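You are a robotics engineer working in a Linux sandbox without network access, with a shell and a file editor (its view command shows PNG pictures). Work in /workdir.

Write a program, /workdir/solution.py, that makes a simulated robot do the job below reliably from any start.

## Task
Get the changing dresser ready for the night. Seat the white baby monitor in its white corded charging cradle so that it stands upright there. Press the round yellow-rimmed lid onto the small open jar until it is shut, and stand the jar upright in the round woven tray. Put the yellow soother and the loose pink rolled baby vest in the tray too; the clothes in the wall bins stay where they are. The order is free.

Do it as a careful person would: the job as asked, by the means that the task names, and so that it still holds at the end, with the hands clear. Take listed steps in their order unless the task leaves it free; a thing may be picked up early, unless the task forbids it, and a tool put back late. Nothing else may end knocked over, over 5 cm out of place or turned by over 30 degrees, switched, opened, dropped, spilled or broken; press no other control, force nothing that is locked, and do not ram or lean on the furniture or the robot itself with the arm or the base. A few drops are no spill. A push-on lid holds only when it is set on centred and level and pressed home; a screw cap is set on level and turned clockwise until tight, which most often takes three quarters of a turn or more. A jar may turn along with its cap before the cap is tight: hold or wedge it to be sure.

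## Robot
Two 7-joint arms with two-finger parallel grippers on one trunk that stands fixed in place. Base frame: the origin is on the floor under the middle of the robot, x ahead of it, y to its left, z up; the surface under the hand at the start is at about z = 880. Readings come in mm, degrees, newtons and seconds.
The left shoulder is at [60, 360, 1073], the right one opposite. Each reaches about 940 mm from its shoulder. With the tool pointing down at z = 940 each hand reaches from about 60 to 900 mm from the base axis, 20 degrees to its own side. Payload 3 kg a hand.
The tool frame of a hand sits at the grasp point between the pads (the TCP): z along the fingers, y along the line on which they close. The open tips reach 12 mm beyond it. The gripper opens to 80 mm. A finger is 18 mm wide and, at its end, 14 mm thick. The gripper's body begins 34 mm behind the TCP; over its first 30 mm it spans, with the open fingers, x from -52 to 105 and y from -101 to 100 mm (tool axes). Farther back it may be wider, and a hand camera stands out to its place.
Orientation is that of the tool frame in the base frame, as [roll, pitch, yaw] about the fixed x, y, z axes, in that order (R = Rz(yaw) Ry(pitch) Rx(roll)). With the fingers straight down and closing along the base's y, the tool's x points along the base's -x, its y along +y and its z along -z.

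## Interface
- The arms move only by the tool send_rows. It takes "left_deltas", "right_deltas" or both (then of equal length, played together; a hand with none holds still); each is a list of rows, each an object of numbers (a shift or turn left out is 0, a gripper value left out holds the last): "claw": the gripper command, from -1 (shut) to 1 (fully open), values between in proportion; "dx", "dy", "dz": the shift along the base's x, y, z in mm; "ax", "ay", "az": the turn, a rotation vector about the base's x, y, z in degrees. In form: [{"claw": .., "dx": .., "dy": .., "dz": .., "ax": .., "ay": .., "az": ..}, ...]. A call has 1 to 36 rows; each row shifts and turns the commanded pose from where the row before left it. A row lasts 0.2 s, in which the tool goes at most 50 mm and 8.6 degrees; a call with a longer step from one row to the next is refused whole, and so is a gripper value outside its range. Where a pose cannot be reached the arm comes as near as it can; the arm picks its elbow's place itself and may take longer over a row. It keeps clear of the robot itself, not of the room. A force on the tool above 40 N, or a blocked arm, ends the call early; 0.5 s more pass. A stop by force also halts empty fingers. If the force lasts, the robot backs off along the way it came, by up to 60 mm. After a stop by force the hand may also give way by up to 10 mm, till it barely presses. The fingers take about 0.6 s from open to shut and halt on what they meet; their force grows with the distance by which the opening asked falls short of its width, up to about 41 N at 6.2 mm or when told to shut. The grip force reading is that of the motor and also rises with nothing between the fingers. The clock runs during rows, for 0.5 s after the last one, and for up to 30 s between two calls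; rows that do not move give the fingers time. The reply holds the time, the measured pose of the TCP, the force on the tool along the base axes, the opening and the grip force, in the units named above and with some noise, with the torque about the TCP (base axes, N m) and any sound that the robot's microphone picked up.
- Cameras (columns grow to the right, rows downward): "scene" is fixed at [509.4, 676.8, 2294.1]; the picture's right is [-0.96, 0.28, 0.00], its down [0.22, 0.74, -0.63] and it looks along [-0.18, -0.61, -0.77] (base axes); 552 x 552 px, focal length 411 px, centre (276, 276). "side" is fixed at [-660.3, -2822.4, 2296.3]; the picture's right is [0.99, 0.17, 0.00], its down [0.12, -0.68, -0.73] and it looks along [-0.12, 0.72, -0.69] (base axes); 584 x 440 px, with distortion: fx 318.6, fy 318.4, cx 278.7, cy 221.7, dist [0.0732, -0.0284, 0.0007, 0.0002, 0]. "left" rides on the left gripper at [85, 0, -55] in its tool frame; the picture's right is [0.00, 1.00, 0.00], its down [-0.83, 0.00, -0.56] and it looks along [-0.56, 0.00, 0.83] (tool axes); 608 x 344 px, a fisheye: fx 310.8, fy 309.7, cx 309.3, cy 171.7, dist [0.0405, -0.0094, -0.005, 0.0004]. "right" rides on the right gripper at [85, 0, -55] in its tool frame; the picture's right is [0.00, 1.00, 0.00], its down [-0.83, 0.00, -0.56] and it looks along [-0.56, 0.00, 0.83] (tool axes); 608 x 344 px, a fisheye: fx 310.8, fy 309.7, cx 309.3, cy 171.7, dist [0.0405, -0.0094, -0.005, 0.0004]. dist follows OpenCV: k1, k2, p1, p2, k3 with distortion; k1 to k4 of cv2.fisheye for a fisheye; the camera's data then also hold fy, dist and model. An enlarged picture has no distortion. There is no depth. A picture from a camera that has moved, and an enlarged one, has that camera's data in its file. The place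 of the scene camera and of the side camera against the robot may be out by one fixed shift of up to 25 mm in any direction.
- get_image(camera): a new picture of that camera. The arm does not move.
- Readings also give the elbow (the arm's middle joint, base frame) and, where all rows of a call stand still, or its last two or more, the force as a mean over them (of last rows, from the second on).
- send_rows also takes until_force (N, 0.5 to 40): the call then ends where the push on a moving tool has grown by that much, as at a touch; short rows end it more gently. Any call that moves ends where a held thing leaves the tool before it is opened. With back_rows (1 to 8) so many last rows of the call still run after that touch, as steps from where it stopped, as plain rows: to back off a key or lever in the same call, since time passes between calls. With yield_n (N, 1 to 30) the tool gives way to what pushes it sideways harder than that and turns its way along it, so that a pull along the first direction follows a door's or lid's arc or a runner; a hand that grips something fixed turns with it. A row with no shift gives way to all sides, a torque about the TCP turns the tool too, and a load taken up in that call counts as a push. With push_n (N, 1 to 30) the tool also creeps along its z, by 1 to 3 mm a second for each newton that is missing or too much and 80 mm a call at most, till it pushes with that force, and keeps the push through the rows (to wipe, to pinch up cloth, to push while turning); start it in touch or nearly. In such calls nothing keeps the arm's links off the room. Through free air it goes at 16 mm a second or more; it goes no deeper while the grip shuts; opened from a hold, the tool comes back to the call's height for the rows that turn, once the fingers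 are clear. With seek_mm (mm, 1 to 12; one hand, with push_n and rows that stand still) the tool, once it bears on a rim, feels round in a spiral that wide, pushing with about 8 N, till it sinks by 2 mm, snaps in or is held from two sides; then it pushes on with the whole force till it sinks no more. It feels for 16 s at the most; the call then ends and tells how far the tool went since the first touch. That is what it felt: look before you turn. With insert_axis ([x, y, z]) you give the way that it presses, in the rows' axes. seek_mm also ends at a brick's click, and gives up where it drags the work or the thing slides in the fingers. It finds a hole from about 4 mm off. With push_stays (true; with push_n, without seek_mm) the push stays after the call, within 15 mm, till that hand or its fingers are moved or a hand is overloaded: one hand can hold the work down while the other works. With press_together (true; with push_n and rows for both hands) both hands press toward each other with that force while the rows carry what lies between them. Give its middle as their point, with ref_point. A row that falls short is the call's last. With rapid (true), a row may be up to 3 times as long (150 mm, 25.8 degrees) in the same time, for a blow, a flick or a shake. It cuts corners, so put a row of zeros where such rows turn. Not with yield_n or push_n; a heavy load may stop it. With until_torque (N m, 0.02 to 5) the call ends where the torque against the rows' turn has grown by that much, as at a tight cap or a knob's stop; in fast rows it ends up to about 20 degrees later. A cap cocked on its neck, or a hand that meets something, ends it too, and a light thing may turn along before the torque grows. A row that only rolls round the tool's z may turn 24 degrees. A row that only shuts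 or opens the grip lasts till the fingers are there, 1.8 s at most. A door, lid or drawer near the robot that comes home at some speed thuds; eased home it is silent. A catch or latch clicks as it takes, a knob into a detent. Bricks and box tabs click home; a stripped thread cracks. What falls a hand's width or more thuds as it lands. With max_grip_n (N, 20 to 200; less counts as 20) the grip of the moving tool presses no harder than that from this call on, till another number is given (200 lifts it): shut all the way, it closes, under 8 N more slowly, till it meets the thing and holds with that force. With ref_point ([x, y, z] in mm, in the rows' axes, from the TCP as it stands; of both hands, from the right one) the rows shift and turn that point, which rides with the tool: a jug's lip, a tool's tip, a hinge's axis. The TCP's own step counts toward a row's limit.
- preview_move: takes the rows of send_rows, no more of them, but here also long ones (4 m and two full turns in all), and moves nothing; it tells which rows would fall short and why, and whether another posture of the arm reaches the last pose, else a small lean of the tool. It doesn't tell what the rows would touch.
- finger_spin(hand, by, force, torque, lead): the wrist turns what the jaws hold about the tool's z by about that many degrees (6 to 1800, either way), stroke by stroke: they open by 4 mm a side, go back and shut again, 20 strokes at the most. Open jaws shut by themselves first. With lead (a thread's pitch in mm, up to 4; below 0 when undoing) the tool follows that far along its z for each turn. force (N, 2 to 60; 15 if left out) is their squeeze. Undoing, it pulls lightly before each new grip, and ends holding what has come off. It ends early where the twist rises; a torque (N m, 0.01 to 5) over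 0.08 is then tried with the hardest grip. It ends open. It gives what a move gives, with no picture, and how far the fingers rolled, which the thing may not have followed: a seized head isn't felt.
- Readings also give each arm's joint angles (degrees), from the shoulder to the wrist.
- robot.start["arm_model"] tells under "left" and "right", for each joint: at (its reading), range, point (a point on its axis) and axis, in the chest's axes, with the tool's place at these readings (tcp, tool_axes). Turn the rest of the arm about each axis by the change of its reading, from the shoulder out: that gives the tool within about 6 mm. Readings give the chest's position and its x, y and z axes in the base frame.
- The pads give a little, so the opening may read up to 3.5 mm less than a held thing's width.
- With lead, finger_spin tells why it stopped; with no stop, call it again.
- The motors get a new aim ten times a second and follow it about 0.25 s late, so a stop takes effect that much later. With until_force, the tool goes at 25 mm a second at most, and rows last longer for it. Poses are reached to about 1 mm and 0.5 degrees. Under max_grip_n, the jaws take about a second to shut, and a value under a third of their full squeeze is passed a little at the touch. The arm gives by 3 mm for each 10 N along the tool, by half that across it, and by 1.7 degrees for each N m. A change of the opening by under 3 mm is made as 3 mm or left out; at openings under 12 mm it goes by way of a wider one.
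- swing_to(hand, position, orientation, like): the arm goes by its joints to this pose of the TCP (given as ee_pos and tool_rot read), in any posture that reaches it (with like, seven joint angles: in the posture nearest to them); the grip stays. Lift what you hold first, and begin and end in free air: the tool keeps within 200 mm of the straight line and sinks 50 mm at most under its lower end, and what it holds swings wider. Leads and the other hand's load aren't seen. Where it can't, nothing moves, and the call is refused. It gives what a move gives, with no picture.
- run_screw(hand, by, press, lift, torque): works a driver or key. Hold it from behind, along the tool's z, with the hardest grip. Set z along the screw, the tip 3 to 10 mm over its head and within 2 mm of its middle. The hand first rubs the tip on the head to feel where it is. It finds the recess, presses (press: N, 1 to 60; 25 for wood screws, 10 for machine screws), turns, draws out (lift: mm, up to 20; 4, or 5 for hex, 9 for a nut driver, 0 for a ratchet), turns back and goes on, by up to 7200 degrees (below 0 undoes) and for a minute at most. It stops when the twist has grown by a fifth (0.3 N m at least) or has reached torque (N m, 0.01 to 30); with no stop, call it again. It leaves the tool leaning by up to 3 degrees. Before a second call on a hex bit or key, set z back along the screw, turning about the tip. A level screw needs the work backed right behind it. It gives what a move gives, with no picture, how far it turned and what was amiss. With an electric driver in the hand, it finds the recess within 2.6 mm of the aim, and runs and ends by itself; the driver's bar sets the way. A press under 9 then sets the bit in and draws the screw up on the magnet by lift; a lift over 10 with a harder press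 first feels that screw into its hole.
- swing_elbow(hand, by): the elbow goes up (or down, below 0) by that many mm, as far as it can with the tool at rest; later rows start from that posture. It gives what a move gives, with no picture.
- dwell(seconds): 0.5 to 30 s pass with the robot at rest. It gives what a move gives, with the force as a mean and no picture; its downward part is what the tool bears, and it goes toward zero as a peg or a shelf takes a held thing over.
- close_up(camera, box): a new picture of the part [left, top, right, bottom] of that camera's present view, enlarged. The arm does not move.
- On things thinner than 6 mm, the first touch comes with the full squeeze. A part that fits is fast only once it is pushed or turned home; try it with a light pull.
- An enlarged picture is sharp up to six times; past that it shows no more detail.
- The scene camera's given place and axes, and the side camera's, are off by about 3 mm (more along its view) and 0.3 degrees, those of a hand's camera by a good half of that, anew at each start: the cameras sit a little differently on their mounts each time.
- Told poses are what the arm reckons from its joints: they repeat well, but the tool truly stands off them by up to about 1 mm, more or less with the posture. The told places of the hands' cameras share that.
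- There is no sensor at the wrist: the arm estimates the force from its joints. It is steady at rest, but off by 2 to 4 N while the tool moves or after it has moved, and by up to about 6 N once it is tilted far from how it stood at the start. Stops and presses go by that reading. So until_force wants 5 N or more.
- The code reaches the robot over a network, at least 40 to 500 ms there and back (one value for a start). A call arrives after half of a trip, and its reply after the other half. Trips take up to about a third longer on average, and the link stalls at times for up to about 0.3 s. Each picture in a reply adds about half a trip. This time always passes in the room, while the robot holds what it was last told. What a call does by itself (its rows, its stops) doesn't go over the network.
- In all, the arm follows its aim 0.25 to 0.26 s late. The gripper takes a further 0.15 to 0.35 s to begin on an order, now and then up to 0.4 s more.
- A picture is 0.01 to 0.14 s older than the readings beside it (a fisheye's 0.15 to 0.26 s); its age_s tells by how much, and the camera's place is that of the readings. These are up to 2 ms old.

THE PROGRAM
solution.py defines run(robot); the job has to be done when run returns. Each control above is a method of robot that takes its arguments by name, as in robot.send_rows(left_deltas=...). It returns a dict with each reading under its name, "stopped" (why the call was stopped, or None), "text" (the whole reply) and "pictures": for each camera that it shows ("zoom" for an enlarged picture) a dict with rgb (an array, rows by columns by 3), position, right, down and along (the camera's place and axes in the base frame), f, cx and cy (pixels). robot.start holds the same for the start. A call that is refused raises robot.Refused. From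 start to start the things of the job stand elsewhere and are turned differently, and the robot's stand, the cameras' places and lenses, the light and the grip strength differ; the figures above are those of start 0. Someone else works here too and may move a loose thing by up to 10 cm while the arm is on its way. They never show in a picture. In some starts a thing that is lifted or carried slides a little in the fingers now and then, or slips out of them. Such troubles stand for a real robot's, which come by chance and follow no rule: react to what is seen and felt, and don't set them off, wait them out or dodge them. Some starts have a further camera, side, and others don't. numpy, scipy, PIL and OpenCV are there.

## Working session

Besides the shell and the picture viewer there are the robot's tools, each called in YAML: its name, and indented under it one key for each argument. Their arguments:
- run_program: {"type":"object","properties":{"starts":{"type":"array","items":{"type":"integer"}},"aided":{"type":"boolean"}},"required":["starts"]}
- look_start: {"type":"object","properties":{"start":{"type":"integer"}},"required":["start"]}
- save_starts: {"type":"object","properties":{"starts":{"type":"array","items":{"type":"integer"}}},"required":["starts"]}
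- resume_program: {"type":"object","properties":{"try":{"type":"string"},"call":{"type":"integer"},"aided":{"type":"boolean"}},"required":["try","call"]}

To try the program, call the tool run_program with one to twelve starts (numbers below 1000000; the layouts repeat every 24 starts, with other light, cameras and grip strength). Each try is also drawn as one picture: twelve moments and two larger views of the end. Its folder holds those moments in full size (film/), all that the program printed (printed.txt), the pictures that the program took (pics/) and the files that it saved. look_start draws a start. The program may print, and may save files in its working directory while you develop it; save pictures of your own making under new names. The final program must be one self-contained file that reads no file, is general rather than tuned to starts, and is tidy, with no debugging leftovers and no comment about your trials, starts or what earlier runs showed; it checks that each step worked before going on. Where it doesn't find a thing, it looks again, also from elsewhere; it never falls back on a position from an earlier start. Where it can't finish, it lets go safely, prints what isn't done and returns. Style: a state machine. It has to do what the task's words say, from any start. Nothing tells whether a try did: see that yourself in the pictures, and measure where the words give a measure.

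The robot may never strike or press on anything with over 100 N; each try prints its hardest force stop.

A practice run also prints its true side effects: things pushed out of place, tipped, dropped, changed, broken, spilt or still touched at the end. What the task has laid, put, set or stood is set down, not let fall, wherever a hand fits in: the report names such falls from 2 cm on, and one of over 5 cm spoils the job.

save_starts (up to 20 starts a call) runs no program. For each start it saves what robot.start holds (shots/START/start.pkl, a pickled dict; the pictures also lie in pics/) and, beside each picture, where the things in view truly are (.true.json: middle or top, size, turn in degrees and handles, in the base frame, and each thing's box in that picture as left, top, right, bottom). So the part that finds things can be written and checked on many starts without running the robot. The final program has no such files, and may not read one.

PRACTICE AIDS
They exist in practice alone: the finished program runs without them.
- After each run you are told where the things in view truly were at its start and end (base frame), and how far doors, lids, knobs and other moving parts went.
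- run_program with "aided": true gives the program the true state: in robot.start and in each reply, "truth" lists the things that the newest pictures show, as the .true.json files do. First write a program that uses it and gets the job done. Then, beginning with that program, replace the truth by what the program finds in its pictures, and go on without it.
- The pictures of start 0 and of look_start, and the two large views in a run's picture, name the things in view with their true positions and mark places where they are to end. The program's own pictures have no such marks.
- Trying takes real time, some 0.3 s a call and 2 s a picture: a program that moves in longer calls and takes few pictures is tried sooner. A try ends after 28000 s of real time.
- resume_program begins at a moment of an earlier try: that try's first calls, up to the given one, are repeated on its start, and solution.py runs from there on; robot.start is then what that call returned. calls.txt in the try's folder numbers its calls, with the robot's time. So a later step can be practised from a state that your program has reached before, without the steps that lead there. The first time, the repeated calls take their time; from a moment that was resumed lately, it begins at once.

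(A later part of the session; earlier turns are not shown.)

View /workdir/view/a.jpg

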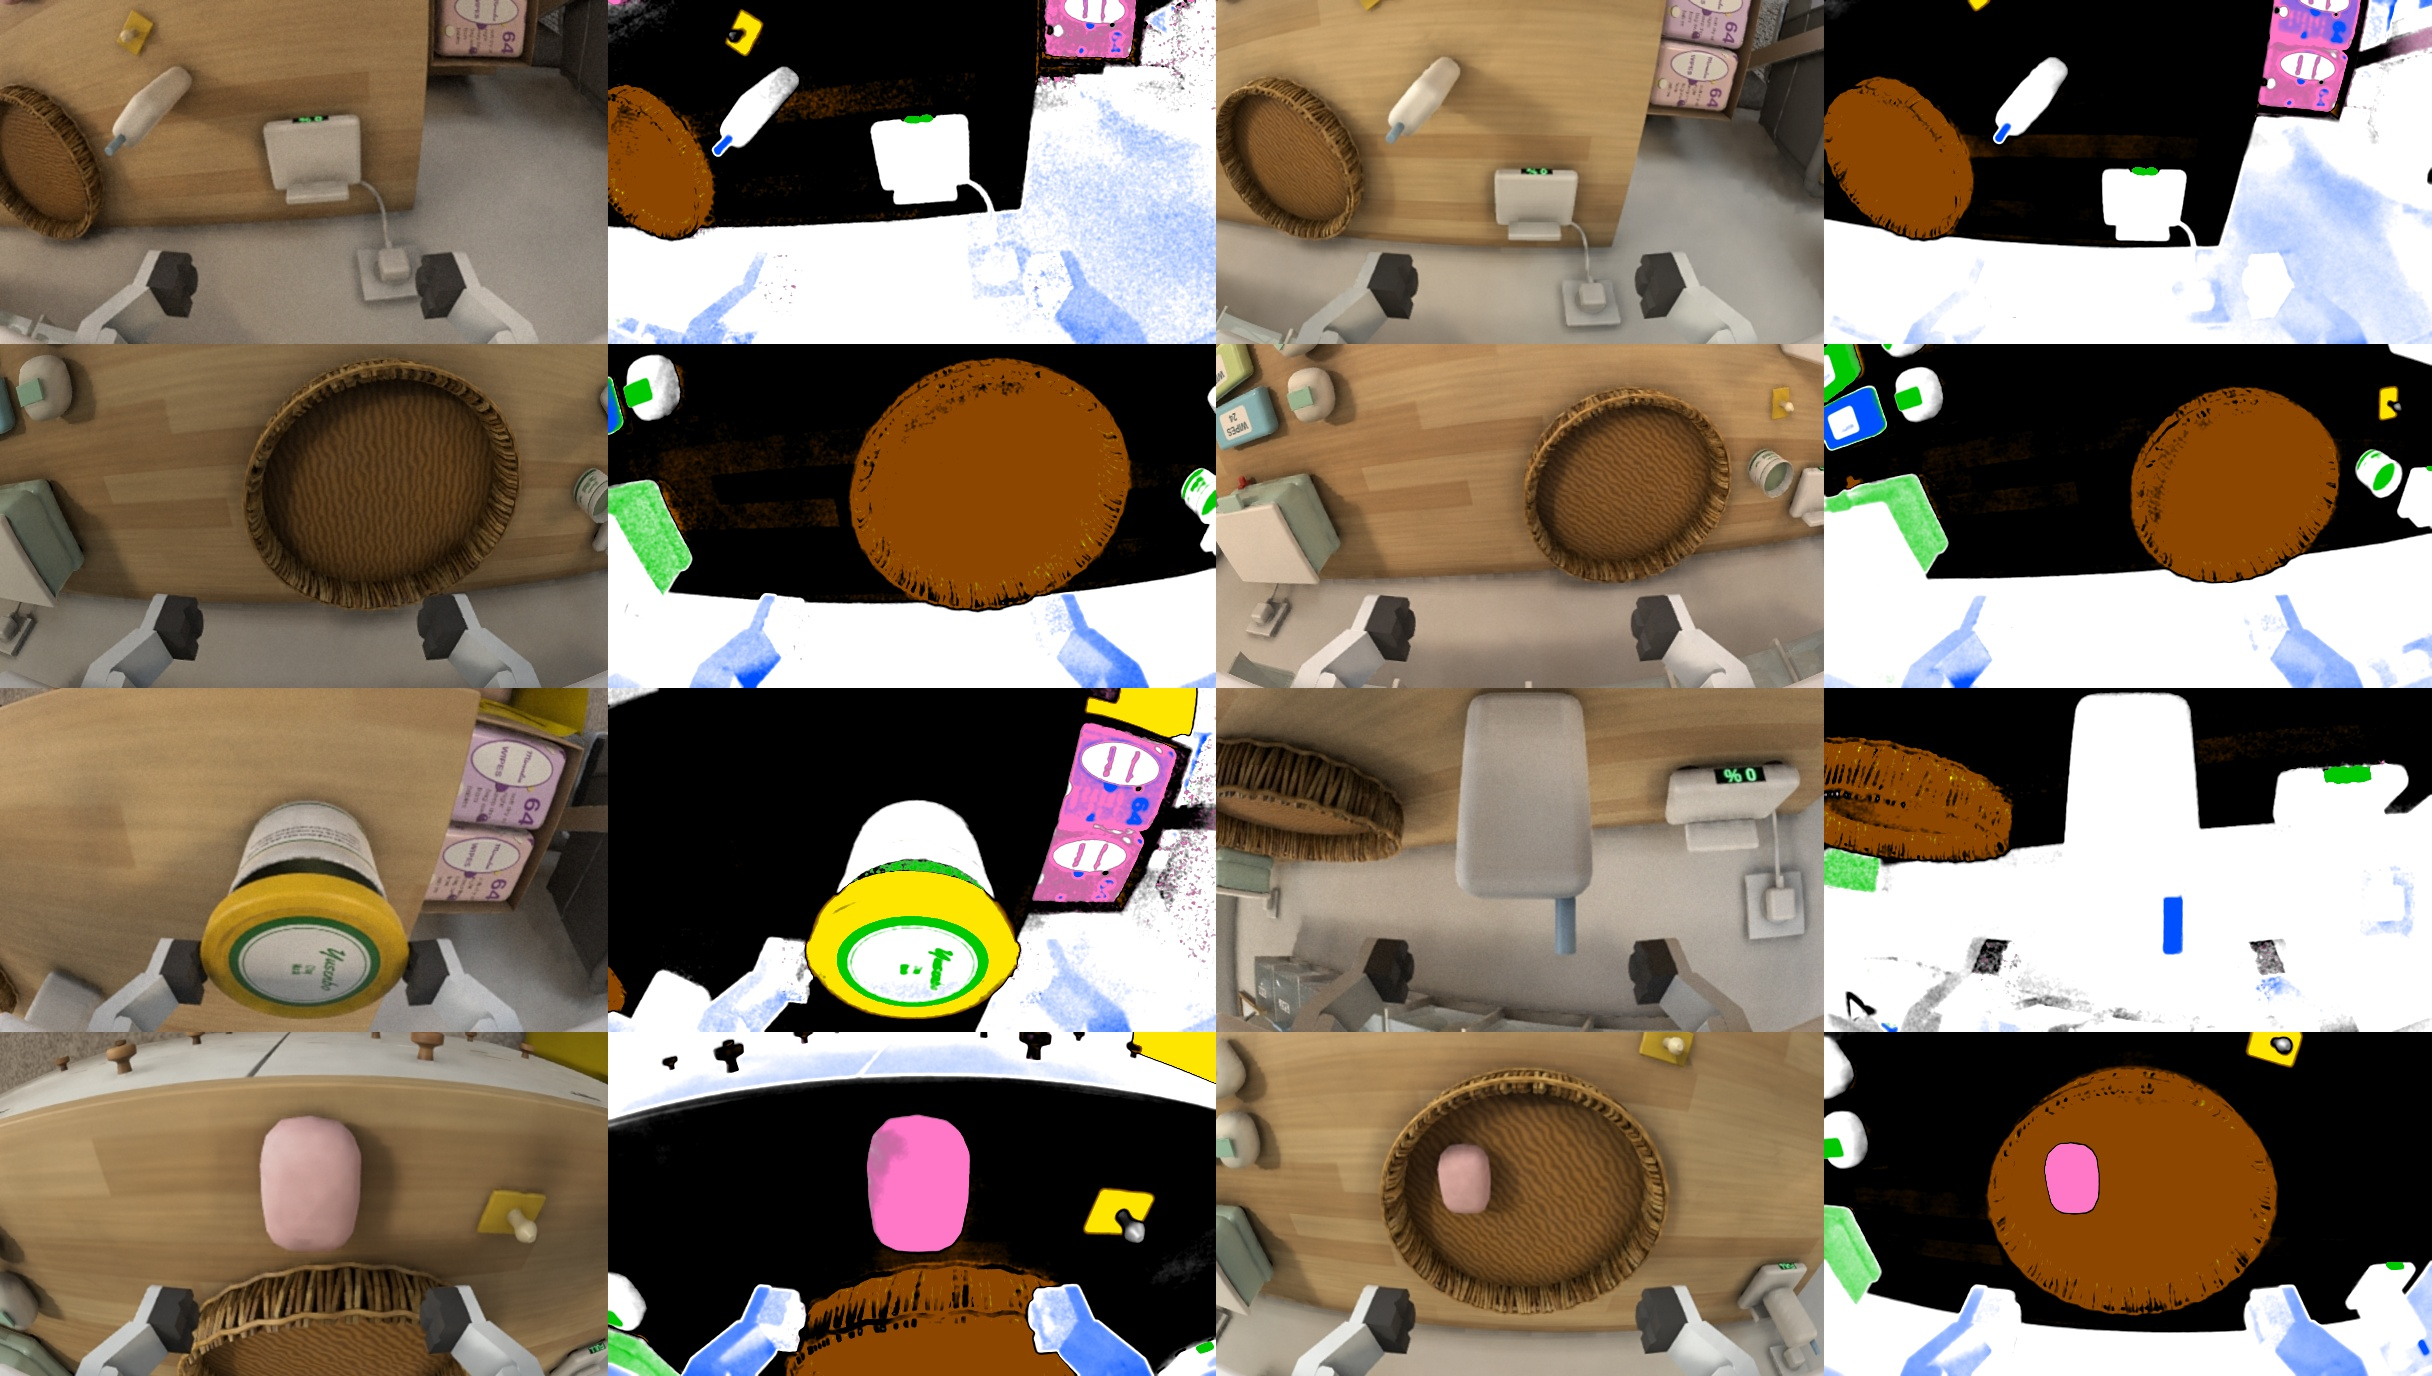

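```bash
cd /workdir; ls; ls src tools runs; cat src/a_head.py src/b_things.py
```

```text
core.py
pics
runs
shots
solution.py
src
start0
tools
view
runs:
003_start0
004_start0

src:
a_head.py
b_things.py
c_vision.py

tools:
base.py
build.sh
cam.py
colmap.py
list.py
m2.py
mont.py
show.py
"""Get the changing dresser ready for the night.

The hand cameras find the things by colour and fit their known shapes to the pictures.  A planner
picks the hand, the grip and the way that keep clear of everything, and a state machine works
through the jobs, looking again before and after every step.  Units: mm, degrees, newtons.
"""
import itertools
from collections import Counter, namedtuple
from functools import cached_property

import cv2
import numpy as np
from scipy.spatial.transform import Rotation

TABLE = 880.0
HANDS = ("left", "right")
UP = np.array([0.0, 0.0, 1.0])


# ---------------------------------------------------------------------------------- geometry

def frame(position=(0, 0, 0), yaw=0.0, pitch=0.0, roll=0.0):
    pose = np.eye(4)
    pose[:3, :3] = Rotation.from_euler("xyz", [roll, pitch, yaw], degrees=True).as_matrix()
    pose[:3, 3] = position
    return pose


def apply(pose, points):
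    """Points of a frame (or of a stack of frames) in the parent's axes."""
    points = np.asarray(points, float)
    shift = pose[..., :3, 3] if points.ndim == 1 else pose[..., None, :3, 3]
    return points @ np.swapaxes(pose[..., :3, :3], -1, -2) + shift


def inverse(pose):
    return np.linalg.inv(pose)


def shifted(pose, by):
    return frame(by) @ pose


def turned(pose, rotation, about):
    """The pose turned by a rotation vector about a point."""
    turn = np.eye(4)
    turn[:3, :3] = Rotation.from_rotvec(rotation, degrees=True).as_matrix()
    turn[:3, 3] = about - turn[:3, :3] @ about
    return turn @ pose


def angle_between(a, b):
    return np.degrees(np.arccos(np.clip(a @ b / np.linalg.norm(a) / np.linalg.norm(b), -1, 1)))


def heading(pose):
    """Yaw of a frame whose y axis is about level."""
    return np.degrees(np.arctan2(-pose[..., 0, 1], pose[..., 1, 1]))


def wrapped(angle):
    return (angle + 180) % 360 - 180


def lathe(profile, x=0.0, y=0.0, sides=48):
    """Vertices of a body of revolution from its (radius, height) pairs."""
    around = np.linspace(0, 2 * np.pi, sides, endpoint=False)
    return np.array([(x + r * np.cos(a), y + r * np.sin(a), z) for r, z in profile for a in around])


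def block(low, high, radius=0.0):
    """Vertices of a box with rounded edges."""
    low, high = np.array(low, float), np.array(high, float)
    ways = np.array([w for w in itertools.product((0, 1, 2), repeat=3) if max(w) == 2], float)
    ways /= np.linalg.norm(ways, axis=1, keepdims=True)
    corners = np.array(list(itertools.product((-1, 1), repeat=3)))[:, None]
    points = (low + high) / 2 + corners * ((high - low) / 2 - radius + radius * ways)
    return np.unique(points.reshape(-1, 3).round(3), axis=0)


def shell(low, high, spacing):
    """Points spread over the faces of a box."""
    axes = [np.linspace(a, b, int(np.ceil(abs(b - a) / spacing)) + 1) for a, b in zip(low, high)]
    grid = np.array(list(itertools.product(*axes)))
    return grid[((grid == low) | (grid == high)).any(axis=1)]


# ------------------------------------------------------------------------- the things and the room

# A convex piece of a thing as a camera sees it; a patch has a colour but no outline to fit.
Part = namedtuple("Part", "points colour patch", defaults=(False,))
# A box to keep `pad` away from; `rounded` makes it a cylinder and `wall` a hollow one.
Solid = namedtuple("Solid", "low high pad rounded wall", defaults=(False, 0.0))
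# A way to hold a thing, in its own frame: grasp point, width, and the hand's yaws and tilts.
Grip = namedtuple("Grip", "point width yaws tilts cost", defaults=(0.0,))
# Ways a thing comes to rest, as (pitch, roll, step of the yaws that look different).
Rest = namedtuple("Rest", "pitch roll step")

ANY_YAW = tuple(range(0, 360, 15))
TRAY_FLOOR = 6.0
TRAY_INNER = 135.0
SEAT = np.array([6.0, 0.0, 28.0])
LID_HOME = 43.0


class Kind:
    """What a thing looks like, what room it takes and how it is held.  Its origin is under it."""

    def __init__(self, parts, solids, rests, grips=(), squeeze=30):
        self.parts, self.solids, self.rests = parts, solids, rests
        self.grips, self.squeeze = grips, squeeze
        self.points = np.vstack([part.points for part in parts])
        body = parts[0].points
        self.middle = (body.min(axis=0) + body.max(axis=0)) / 2
        self.round = rests[0].step == 360

    def resting(self, rest, x, y, yaw, floor):
        """The pose with the thing's middle over (x, y) and its lowest point on the floor."""
        pose = frame(yaw=yaw) @ frame(pitch=rest.pitch, roll=rest.roll)
        middle = apply(pose, self.middle)
        return shifted(pose, (x - middle[0], y - middle[1], floor - self.lowest(pose)))

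    def lowest(self, pose):
        return apply(pose, self.points)[:, 2].min()


def cylinder(radius, bottom, top, pad, x=0.0, y=0.0, wall=0.0):
    return Solid((x - radius, y - radius, bottom), (x + radius, y + radius, top), pad, True, wall)


def lid_parts(z):
    return [Part(lathe([(35.3, z), (35.3, z + 7.5), (33.5, z + 9.5)]), "yellow"),
            Part(lathe([(25.3, z + 8.0)]), "label")]


JAR_BODY = Part(lathe([(28.5, 0), (31.0, 3), (31.0, 44), (31.6, 45), (31.6, 49)]), "pale")
KINDS = {
    "cradle": Kind(
        [Part(block((-50, -60, 4), (50, 60, 28), 7), "pale"),
         Part(block((36, -39, 24), (50, 39, 60), 4), "pale"),
         Part(block((-51, -12, 13), (-50, 12, 21)), "green", True)],
        [Solid((-50, -60, 0), (50, 60, 28), 4), Solid((36, -39, 28), (50, 39, 60), 3)],
        [Rest(0, 0, 20)]),
    "tray": Kind(
        [Part(lathe([(150, 0), (151, 24), (149, 48)]), "wicker")],
        [cylinder(153, 0, 48, 4, wall=153 - TRAY_INNER)],
        [Rest(0, 0, 360)]),
    "jar": Kind(
        [JAR_BODY, Part(lathe([(14, 42)], sides=12), "green", True)],
        [cylinder(32, 0, 49, 6)],
        [Rest(0, 0, 360)],
        [Grip((0, 0, 30), 62, ANY_YAW, (0, 15, -15))]),
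    "lid": Kind(
        lid_parts(0),
        [cylinder(36, 0, 10, 4)],
        [Rest(0, 0, 360)],
        [Grip((0, 0, 13.3), 71, ANY_YAW, (0,))], squeeze=35),
    "shut jar": Kind(
        [JAR_BODY] + lid_parts(LID_HOME),
        [cylinder(32, 0, 43, 6), cylinder(36, 43, 53, 6)],
        [Rest(0, 0, 360)],
        [Grip((0, 0, 30), 62, ANY_YAW, (0, 15, -15))]),
    "monitor": Kind(
        [Part(block((-17, -33, 0), (17, 33, 112), 10), "pale"),
         Part(lathe([(4.7, 108), (4.7, 142)], y=-19.5, sides=12), "pale"),
         Part(lathe([(2.5, 120), (2.5, 139)], y=-19.5, sides=8), "blue", True)],
        [Solid((-17, -33, 0), (17, 33, 106), 10), cylinder(5, 106, 142, 10, y=-19.5)],
        [Rest(0, 0, 30), Rest(90, 0, 30), Rest(-90, 0, 30), Rest(0, 90, 30), Rest(0, -90, 30)],
        [Grip((0, 0, 97), 66, (0, 180), (45,)), Grip((0, 6, 94), 34, (-90,), (40,), 0.5)], squeeze=35),
    "soother": Kind(
        [Part(block((-18, -25, 0), (18, 25, 3.6), 1.5), "yellow"),
         Part(lathe([(5.5, 4), (5.5, 13)], sides=12), "teat"),
         Part(lathe([(5.5, 14), (8.2, 22), (7.5, 26), (3.5, 31)], sides=12), "teat")],
        [Solid((-18, -25, 0), (18, 25, 4), 4), cylinder(8.5, 4, 31, 5)],
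        [Rest(0, 0, 30)],
        [Grip((0, 0, 21), 16, ANY_YAW, (0, 15, 30, -15))], squeeze=20),
    "vest": Kind(
        [Part(block((-34, -24, 0), (34, 24, 45), 17), "pink")],
        [Solid((-33, -23, 0), (33, 23, 45), 4)],
        [Rest(0, 0, 30)],
        [Grip((0, 0, 24), 48, (0, 180), (0, 15, 30, -15))], squeeze=20),
}

# The furniture in the cradle's frame: x to the wall, y to the left, z up from the dresser's top.
TOP_LOW, TOP_HIGH = np.array([-420.0, -790.0]), np.array([135.0, 145.0])
FURNITURE = [
    Solid((140, -2000, -880), (400, 2000, 1600), 15),       # wall
    Solid((95, 45, 0), (140, 135, 165), 10),                # socket, plug and cord
    Solid((-3, -960, 260), (140, -28, 410), 15),            # wall bins
    Solid((-20, 5, 405), (140, 40, 485), 15),               # shelf bracket
    Solid((-65, -1180, 480), (140, 115, 800), 20),          # shelf with its toys
    Solid((-220, -1300, 800), (140, 300, 1600), 20),        # wall cupboards
    Solid((-380, -1200, 0), (-130, -795, 60), 15),          # nappies and wipes
    Solid((-130, -1200, 0), (140, -880, 160), 15),          # wipes warmer
    Solid((-360, 520, 50), (140, 1500, 1100), 20),          # hanging clothes
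]
```

```bash
cd /workdir; cat src/c_vision.py; cat tools/cam.py tools/base.py tools/build.sh tools/mont.py tools/show.py
```

```text
# ------------------------------------------------------------------------------------ vision

WOOD = np.array([0.23, -0.41])     # log(red / green) and log(blue / green) of the dresser's top
Sighting = namedtuple("Sighting", "pose fill edge seen score")


def ramp(value, low, high):
    return np.clip((value - low) / (high - low), 0, 1)


class Picture:
    """One picture of a hand camera: its lens and how far each pixel has each colour."""

    def __init__(self, data, wood=None):
        self.rgb = np.asarray(data["rgb"])
        self.position = np.asarray(data["position"], float)
        self.axes = np.array([data["right"], data["down"], data["along"]], float)
        self.focal = np.array([data["f"], data.get("fy", data["f"])], float)
        self.centre = np.array([data["cx"], data["cy"]], float)
        self.fisheye = np.r_[np.asarray(data["dist"])[::-1], 1.0] if data.get("model") == "fisheye" else None
        self.size = np.array(self.rgb.shape[1::-1])
        self.hidden = np.zeros(self.rgb.shape[:2], np.uint8)
        self.wood = WOOD if wood is None else wood

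    def project(self, points):
        local = (np.asarray(points, float) - self.position) @ self.axes.T
        if self.fisheye is None:
            return self.centre + self.focal * local[..., :2] / np.maximum(local[..., 2:], 1.0)
        off = np.linalg.norm(local[..., :2], axis=-1, keepdims=True) + 1e-9
        angle = np.minimum(np.arctan2(off, local[..., 2:]), 1.6)
        return self.centre + self.focal * local[..., :2] / off * angle * np.polyval(self.fisheye, angle ** 2)

    def on_level(self, pixel, z):
        """The point at height z that a pixel shows, or None above the horizon."""
        flat = (np.asarray(pixel, float) - self.centre) / self.focal
        if self.fisheye is None:
            ray = np.r_[flat, 1.0] @ self.axes
        else:
            angle = bent = np.linalg.norm(flat) + 1e-9
            for _ in range(8):
                angle = bent / np.polyval(self.fisheye, angle ** 2)
            ray = np.r_[flat / bent * np.sin(angle), np.cos(angle)] @ self.axes
        reach = (z - self.position[2]) / min(ray[2], -1e-9)
        return self.position + ray * reach if ray[2] < -0.1 and reach > 0 else None

    def pixels_per_mm(self, point):
        return self.focal[0] / np.linalg.norm(point - self.position)

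    def contains(self, pixels, margin=0):
        return ((pixels >= margin) & (pixels <= self.size - 1 - margin)).all(axis=-1)

    @cached_property
    def colours(self):
        """Shares from 0 to 1, judged against the wood so that light and colour cast drop out."""
        smooth = cv2.GaussianBlur(self.rgb.astype(np.float32), (0, 0), 0.8) + 4
        chroma = np.log(smooth[..., [0, 2]] / smooth[..., [1]])
        sample = chroma[::4, ::4].reshape(-1, 2)
        for radius in (0.12, 0.08, 0.06):
            near = sample[np.linalg.norm(sample - self.wood, axis=1) < radius]
            if len(near) > 0.15 * len(sample):
                self.wood = np.clip(np.median(near, axis=0), WOOD - 0.08, WOOD + 0.08)
        red, blue = np.moveaxis(chroma - self.wood.astype(np.float32), -1, 0)
        cool, rosy = 0.88 * blue - 0.47 * red, 0.47 * blue + 0.88 * red
        pink = ramp(rosy, 0.05, 0.15) * ramp(cool, 0.04, 0.14)
        green = ramp(-rosy, 0.07, 0.17) * ramp(-red, 0.12, 0.22)
        yellow = ramp(-rosy, 0.08, 0.24) * ramp(-cool, 0.1, 0.3) * (1 - green)
        pale = np.maximum(ramp(cool, 0.08, 0.24) * (1 - pink), green)
        return {"pink": pink, "green": green, "yellow": yellow, "pale": pale,
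                "label": np.minimum(1 - yellow, ramp(np.maximum(cool, -2 * red), 0.05, 0.2)),
                "blue": ramp(cool, 0.38, 0.48),
                "teat": ramp(-red, -0.02, 0.06) * ramp(cool, -0.45, -0.15),
                "wicker": ramp(-cool, 0.06, 0.2) * ramp(rosy, -0.2, -0.1)}

    def outline(self, points):
        """Points along the silhouette of a convex body, a few pixels apart."""
        rays = points - self.position
        sight = rays.mean(axis=0) / np.linalg.norm(rays.mean(axis=0))
        across = np.cross(sight, self.axes[1])
        across /= np.linalg.norm(across)
        plane = rays @ np.array([across, np.cross(sight, across)]).T / np.maximum(rays @ sight, 1.0)[:, None]
        hull = cv2.convexHull((1000 * plane).astype(np.float32), returnPoints=False).ravel()
        hull = np.r_[hull, hull[0]]
        run = np.r_[0, np.cumsum(np.linalg.norm(np.diff(plane[hull], axis=0), axis=1))]
        steps = np.linspace(0, run[-1], int(np.clip(run[-1] * self.focal[0] / 3, 16, 140)), endpoint=False)
        return np.column_stack([np.interp(steps, run, points[hull, i]) for i in range(3)])

    def paint(self, canvas, points, value=1):
        """Fill the silhouette of a convex body on a canvas of the picture's size."""
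        if ((points - self.position) @ self.axes[2]).max() > 0:
            pixels = np.clip(self.project(self.outline(points)), -5000, 5000)
            cv2.fillPoly(canvas, [np.round(pixels * 8).astype(np.int32)], value, shift=3)

    def mask_of(self, bodies, grow=0):
        canvas = np.zeros_like(self.hidden)
        for points in bodies:
            self.paint(canvas, points)
        return cv2.dilate(canvas, np.ones((2 * grow + 1, 2 * grow + 1), np.uint8))


def sample(image, pixels):
    pixels = pixels.astype(np.float32)
    return cv2.remap(image, pixels[..., 0], pixels[..., 1], cv2.INTER_LINEAR, borderMode=cv2.BORDER_REPLICATE)


def inside_polygon(pixels, polygon):
    sides = np.roll(polygon, -1, axis=0) - polygon
    offset = pixels[:, None] - polygon
    cross = sides[:, 0] * offset[..., 1] - sides[:, 1] * offset[..., 0]
    return (cross > 0).all(axis=1) | (cross < 0).all(axis=1)


def find_edges(picture, kind, pose, hidden, reach):
    """Search across the expected outline, `reach` mm each way, for where the colour ends.

    Returns the visible outline points, their normals and the pixel offsets (NaN without an edge).
    """
    parts = [part for part in kind.parts if not part.patch]
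    outlines = [picture.outline(apply(pose, part.points)) for part in parts]
    polygons = [picture.project(points) for points in outlines]
    scale = picture.pixels_per_mm(apply(pose, kind.middle))
    window = int(np.clip(1.5 * scale, 2, 5))
    span = int(np.clip(reach * scale, 2, 45))
    steps = np.arange(-span - window, span + window + 1)
    found = []
    for index, (part, points, pixels) in enumerate(zip(parts, outlines, polygons)):
        tangents = np.roll(pixels, -1, axis=0) - np.roll(pixels, 1, axis=0)
        normals = tangents[:, ::-1] * (1, -1) / (np.linalg.norm(tangents, axis=1, keepdims=True) + 1e-9)
        normals *= np.sign(np.sum(normals * (pixels - pixels.mean(axis=0))))
        keep = picture.contains(pixels, window + 1) & (sample(hidden, pixels[None])[0] == 0)
        for other, polygon in enumerate(polygons):
            if other > index or (other < index and parts[other].colour == part.colour):
                keep &= ~inside_polygon(pixels + normals, polygon)
        if not keep.any():
            continue
        points, pixels, normals = points[keep], pixels[keep], normals[keep]
        line = pixels[:, None] + steps[:, None] * normals[:, None]
        profile = sample(picture.colours[part.colour], line)
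        blocked = (sample(hidden, line) > 0) | ~picture.contains(line)
        views = np.lib.stride_tricks.sliding_window_view(profile, 2 * window + 1, axis=1)
        drop = views[..., :window].mean(axis=2) - views[..., window + 1:].mean(axis=2)
        drop[np.lib.stride_tricks.sliding_window_view(blocked, 2 * window + 1, axis=1).any(axis=2)] = 0
        places = steps[window:-window]
        rows, best = np.arange(len(points)), np.argmax(drop - 0.3 * np.abs(places) / span, axis=1)
        view = views[rows, best]
        level = (view - view[:, -1:]) / np.maximum(view[:, :1] - view[:, -1:], 0.1)
        offsets = places[best] - window - 0.5 + np.clip(level, 0, 1).sum(axis=1)
        found.append((points, normals, np.where(drop[rows, best] > 0.35, offsets, np.nan)))
    if not found:
        return np.zeros((0, 3)), np.zeros((0, 2)), np.zeros(0)
    return tuple(np.concatenate(column) for column in zip(*found))


def freedoms_on_table(kind, pose):
    """Ways a pose may change, as rows of (shift, turn), each scaled by how far it is likely to."""
    ways = [(30, 0, 0, 0, 0, 0), (0, 30, 0, 0, 0, 0)]
    if not (kind.round and abs(pose[2, 2]) > 0.99):
        ways.append((0, 0, 0, 0, 0, 20))
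    return np.array(ways, float)


def fit(picture, kind, pose, hidden, freedoms=None, reaches=(14, 10, 7, 5, 3, 2, 2)):
    """Move a pose within its freedoms till the thing's outline lies on the picture's edges."""
    freedoms = freedoms_on_table(kind, pose) if freedoms is None else freedoms
    total = np.zeros(len(freedoms))
    for reach in reaches:
        points, normals, offsets = find_edges(picture, kind, pose, hidden, reach)
        hit = ~np.isnan(offsets)
        if hit.sum() < 6:
            break
        points, normals, offsets = points[hit], normals[hit], offsets[hit]
        middle = apply(pose, kind.middle)
        scale = picture.pixels_per_mm(middle)
        speeds = freedoms[:, None, :3] + np.cross(np.radians(freedoms[:, None, 3:]), points - middle)
        slopes = ((picture.project(points + 1e-3 * speeds) - picture.project(points)) * normals).sum(axis=2).T / 1e-3
        spread, step = max(0.35 * reach * scale, 0.8), np.zeros(len(freedoms))
        for _ in range(3):
            weights = 1 / (1 + ((offsets - slopes @ step) / spread) ** 2) ** 2 / (3 * spread) ** 2
            step = np.linalg.solve(slopes.T @ (weights[:, None] * slopes) + np.eye(len(freedoms)),
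                                   slopes.T @ (weights * offsets) - total)
        total += step
        change = step @ freedoms
        pose = shifted(turned(pose, change[3:], middle), change[:3])
    return judge(picture, kind, pose, hidden)


def judge(picture, kind, pose, hidden):
    """How well a pose explains the picture: colours inside, edges around, and the share in view."""
    labels = np.zeros_like(hidden)
    for index, part in enumerate(kind.parts):
        picture.paint(labels, apply(pose, part.points), index + 1)
    left, top, width, height = cv2.boundingRect(labels)
    box = np.s_[top:top + height, left:left + width]
    shown = labels[box] * (hidden[box] == 0)
    whole = cv2.contourArea(cv2.convexHull(picture.project(apply(pose, kind.points)).astype(np.float32)))
    if np.count_nonzero(shown) < 20:
        return Sighting(pose, 0.0, 0.0, 0.0, 0.0)
    shares = [(part, picture.colours[part.colour][box][shown == index + 1]) for index, part in enumerate(kind.parts)]
    fill = np.concatenate([share for part, share in shares]).mean()
    marks = [share.mean() for part, share in shares if part.colour != kind.parts[0].colour and len(share) > 3]
    offsets = find_edges(picture, kind, pose, hidden, 3)[2]
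    slack = max(1.2, 1.2 * picture.pixels_per_mm(apply(pose, kind.middle)))
    edge = np.nan_to_num(1 / (1 + (offsets / slack) ** 4)).mean() if len(offsets) else 0.0
    seen = min(1.0, np.count_nonzero(shown) / max(whole, 1.0))
    return Sighting(pose, fill, edge, seen, fill ** 2 * (0.3 + 0.7 * edge) * (0.6 + 0.4 * min(marks, default=1.0)))


def blobs(picture, kind, region):
    """Middles of the patches of a thing's colours that are large enough to be it, largest first."""
    colours = {part.colour for part in kind.parts[:1]}
    mask = ((sum(picture.colours[colour] for colour in colours) > 0.5) & region).astype(np.uint8)
    mask = cv2.morphologyEx(mask, cv2.MORPH_OPEN, np.ones((3, 3), np.uint8))
    contours = cv2.findContours(mask, cv2.RETR_EXTERNAL, cv2.CHAIN_APPROX_SIMPLE)[0]
    extent = np.sort(np.ptp(kind.parts[0].points, axis=0))
    for contour in sorted(contours, key=cv2.contourArea, reverse=True)[:8]:
        moments = cv2.moments(contour)
        if moments["m00"] > 12:
            pixel = np.array([moments["m10"], moments["m01"]]) / moments["m00"]
            point = picture.on_level(pixel, TABLE + kind.middle[2])
            if point is not None and moments["m00"] > 0.12 * extent[1] * extent[2] * picture.pixels_per_mm(point) ** 2:
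                yield pixel

import json,numpy as np,cv2,pickle
def load(path):
    d=json.load(open(path.replace('.png','.json')))
    d['rgb']=cv2.imread(path)[:,:,::-1].copy()
    return d
def proj(p,X):
    X=np.asarray(X,float); D=X-np.array(p['position'])
    x=D@np.array(p['right']);y=D@np.array(p['down']);z=D@np.array(p['along'])
    fy=p.get('fy',p['f'])
    if p.get('model')=='fisheye':
        r=np.hypot(x,y)+1e-9; th=np.arctan2(r,z);k=p['dist']
        td=th*(1+k[0]*th**2+k[1]*th**4+k[2]*th**6+k[3]*th**8)
        return np.stack([p['cx']+p['f']*td*x/r,p['cy']+fy*td*y/r],-1)
    return np.stack([p['cx']+p['f']*x/z,p['cy']+fy*y/z],-1)
def ray(p,uv):
    uv=np.asarray(uv,float); a=(uv[...,0]-p['cx'])/p['f'];b=(uv[...,1]-p['cy'])/p.get('fy',p['f'])
    if p.get('model')=='fisheye':
        td=np.hypot(a,b)+1e-9;th=td.copy();k=p['dist']
        for _ in range(10): th=td/(1+k[0]*th**2+k[1]*th**4+k[2]*th**6+k[3]*th**8)
        v=np.stack([np.sin(th)*a/td,np.sin(th)*b/td,np.cos(th)],-1)
    else: v=np.stack([a,b,np.ones_like(a)],-1)
    v=v@np.array([p['right'],p['down'],p['along']]); return v/np.linalg.norm(v,axis=-1,keepdims=True)
def onz(p,uv,z):
    v=ray(p,uv);c=np.array(p['position']); return c+v*((z-c[2])/v[...,2])[...,None]
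def tri(obs):
    A=np.zeros((3,3));b=np.zeros(3)
    for p,uv in obs:
        v=ray(p,uv);M=np.eye(3)-np.outer(v,v);A+=M;b+=M@np.array(p['position'])
    X=np.linalg.solve(A,b); return X,[float(np.linalg.norm(proj(p,X)-uv)) for p,uv in obs]
def ortho(p,z,x0,x1,y0,y1,res=1.):
    xs=np.arange(x1,x0,-res);ys=np.arange(y1,y0,-res)
    G=np.stack(np.meshgrid(xs,ys,indexing='ij')+(np.full((len(xs),len(ys)),z),),-1)
    uv=proj(p,G).astype(np.float32)
    return cv2.remap(p['rgb'],uv[...,0],uv[...,1],cv2.INTER_LINEAR)
def truth(s):
    import glob
    T={}
    for f in glob.glob(f'/workdir/shots/{s%24}/pics/*.true.json'):
        for t in json.load(open(f))['things']:
            if t['name'].startswith('rolled') and t['centre'][2]>1000: continue
            T[t['name']]=t
    return T
def room(s):
    T=truth(s); c=T['monitor cradle seat']; o=np.array(c['top'][:2]+[0.])
    ps=np.array([t['centre'][:2] for n,t in T.items() if 'week' in n]); d=ps[np.argmax(ps[:,1])]-ps[np.argmin(ps[:,1])]; a=np.arctan2(d[1],d[0])-np.pi/2
    return o,a
def RZ(a): return np.array([[np.cos(a),-np.sin(a),0],[np.sin(a),np.cos(a),0],[0,0,1]])
def poses(s):
    T=truth(s); o,a=room(s); P={}
    for k,n in dict(monitor='baby monitor',jar='clay mask jar',tray='seagrass tray',soother='soother',vest='rolled baby vest').items():
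        P[k]=(np.array(T[n]['centre'][:2]+[880.]),T[n]['yaw'])
    P['cradle']=(o+[0,0,880],np.degrees(a)-90); P['lid']=(o+RZ(a)@[-343.4,-60,880],0)
    return P
import math, pickle, time
import numpy as np, cv2
from scipy.spatial.transform import Rotation as Rot
def Rz(a): return Rot.from_euler('z',a,degrees=True).as_matrix()
def Ry(a): return Rot.from_euler('y',a,degrees=True).as_matrix()
DOWN=np.diag([-1.,1,-1])
def tool(yaw=0,tilt=0): return Rz(yaw)@Ry(-tilt)@DOWN
class B:
    def __init__(s,robot):
        s.r=robot; s.last=robot.start; s.n=0; s.claw={'left':1,'right':1}
    def pose(s,h):
        return np.array(s.last[h+'_ee_pos']),Rot.from_euler('xyz',s.last[h+'_tool_rot'],degrees=True).as_matrix()
    def go(s,h,p,R=None,step=40,claw=None,**kw):
        p0,R0=s.pose(h)
        if R is None: R=R0
        d=np.array(p,float)-p0; rv=Rot.from_matrix(R@R0.T).as_rotvec(degrees=True)
        n=max(1,int(math.ceil(max(np.linalg.norm(d)/step,np.linalg.norm(rv)/8))))
        row=dict(zip(['dx','dy','dz','ax','ay','az'],[float(x) for x in np.r_[d,rv]/n]))
        if claw is not None: row['claw']=claw
        rows=[row]*n
        while rows:
            t=time.time()
            s.last=s.r.send_rows(**{h+'_deltas':rows[:36]},**kw); rows=rows[36:]
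            print('go',h,np.round(p),'->',s.last[h+'_ee_pos'],s.last[h+'_tool_rot'],s.last['stopped'],'F',s.last[h+'_force'],'w',s.last[h+'_gripper_width'],s.last[h+'_finger_force'],'J',s.last[h+'_joint angles'],list(s.last.get('pictures',{})),'t',s.last['t'],round(time.time()-t,1))
            if s.last['stopped']: print(s.last['text']); break
        return s.last
    def save(s,name,r):
        pickle.dump({k:v for k,v in r.items()},open(name+'.pkl','wb'))
    def still(s,h,n=2,claw=None,**kw):
        row={'dx':0}
        if claw is not None: row['claw']=claw
        s.last=s.r.send_rows(**{h+'_deltas':[row]*n},**kw); s.say(h,'still')
        return s.last
    def say(s,h,w):
        print(w,h,s.last[h+'_ee_pos'],s.last[h+'_tool_rot'],s.last['stopped'],'F',s.last[h+'_force'],'w',s.last[h+'_gripper_width'],s.last[h+'_finger_force'],'t',s.last['t'],[k for k in s.last if not k.startswith(('left','right','chest')) and k not in('t','text','stopped','truth','pictures')])
    def exact(s,h,p,R=None,**kw):
        s.go(h,p,R,**kw); s.still(h); s.go(h,p,R)
    def pic(s,h,*names):
        r=s.r.get_image(camera=h)
        for t in r.get('truth',[]):
            if t['name'] in names and t['centre'][2]<1130: print('   truth',t)
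        return r
#!/bin/bash
cd /workdir; cat src/[a-y]_*.py > core.py
if [ "$1" = final ]; then cp core.py solution.py; elif [ -n "$1" ]; then cat core.py "$@" > solution.py; fi
import sys,pickle,numpy as np,cv2
def mont(ims,cols):
    h=max(i.shape[0] for i in ims);w=max(i.shape[1] for i in ims)
    rows=(len(ims)+cols-1)//cols
    M=np.zeros((rows*h,cols*w,3),np.uint8)
    for k,i in enumerate(ims):
        M[k//cols*h:k//cols*h+i.shape[0],k%cols*w:k%cols*w+i.shape[1]]=i
    return M
if __name__=='__main__':
  for g in range(2):
    ims=[]
    for s in range(g*12,g*12+12):
        d=pickle.load(open(f'shots/{s}/start.pkl','rb'))
        p=d['pictures']['scene']
        im=p['rgb'][:,:,::-1].copy()
        print(s,im.shape,p['position'],p['along'],p['f'],{k:(d['pictures'][k]['rgb'].shape,d['pictures'][k]['f'],d['pictures'][k].get('model')) for k in ('left','right')})
        im=cv2.resize(im,(480,480))
        cv2.putText(im,str(s),(5,25),0,0.9,(0,0,255),2)
        ims.append(im)
    cv2.imwrite(f'view/scene{g}.jpg',mont(ims,4))
import sys,cv2
sys.path.insert(0,'/workdir/tools')
from mont import mont
out,cols=sys.argv[1],int(sys.argv[2])
ims=[]
for f in sys.argv[3:]:
    i=cv2.imread(f); cv2.putText(i,f.split('/')[-1],(4,14),0,0.5,(0,0,255),1); ims.append(i)
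cv2.imwrite('/workdir/view/'+out,mont(ims,cols))
```

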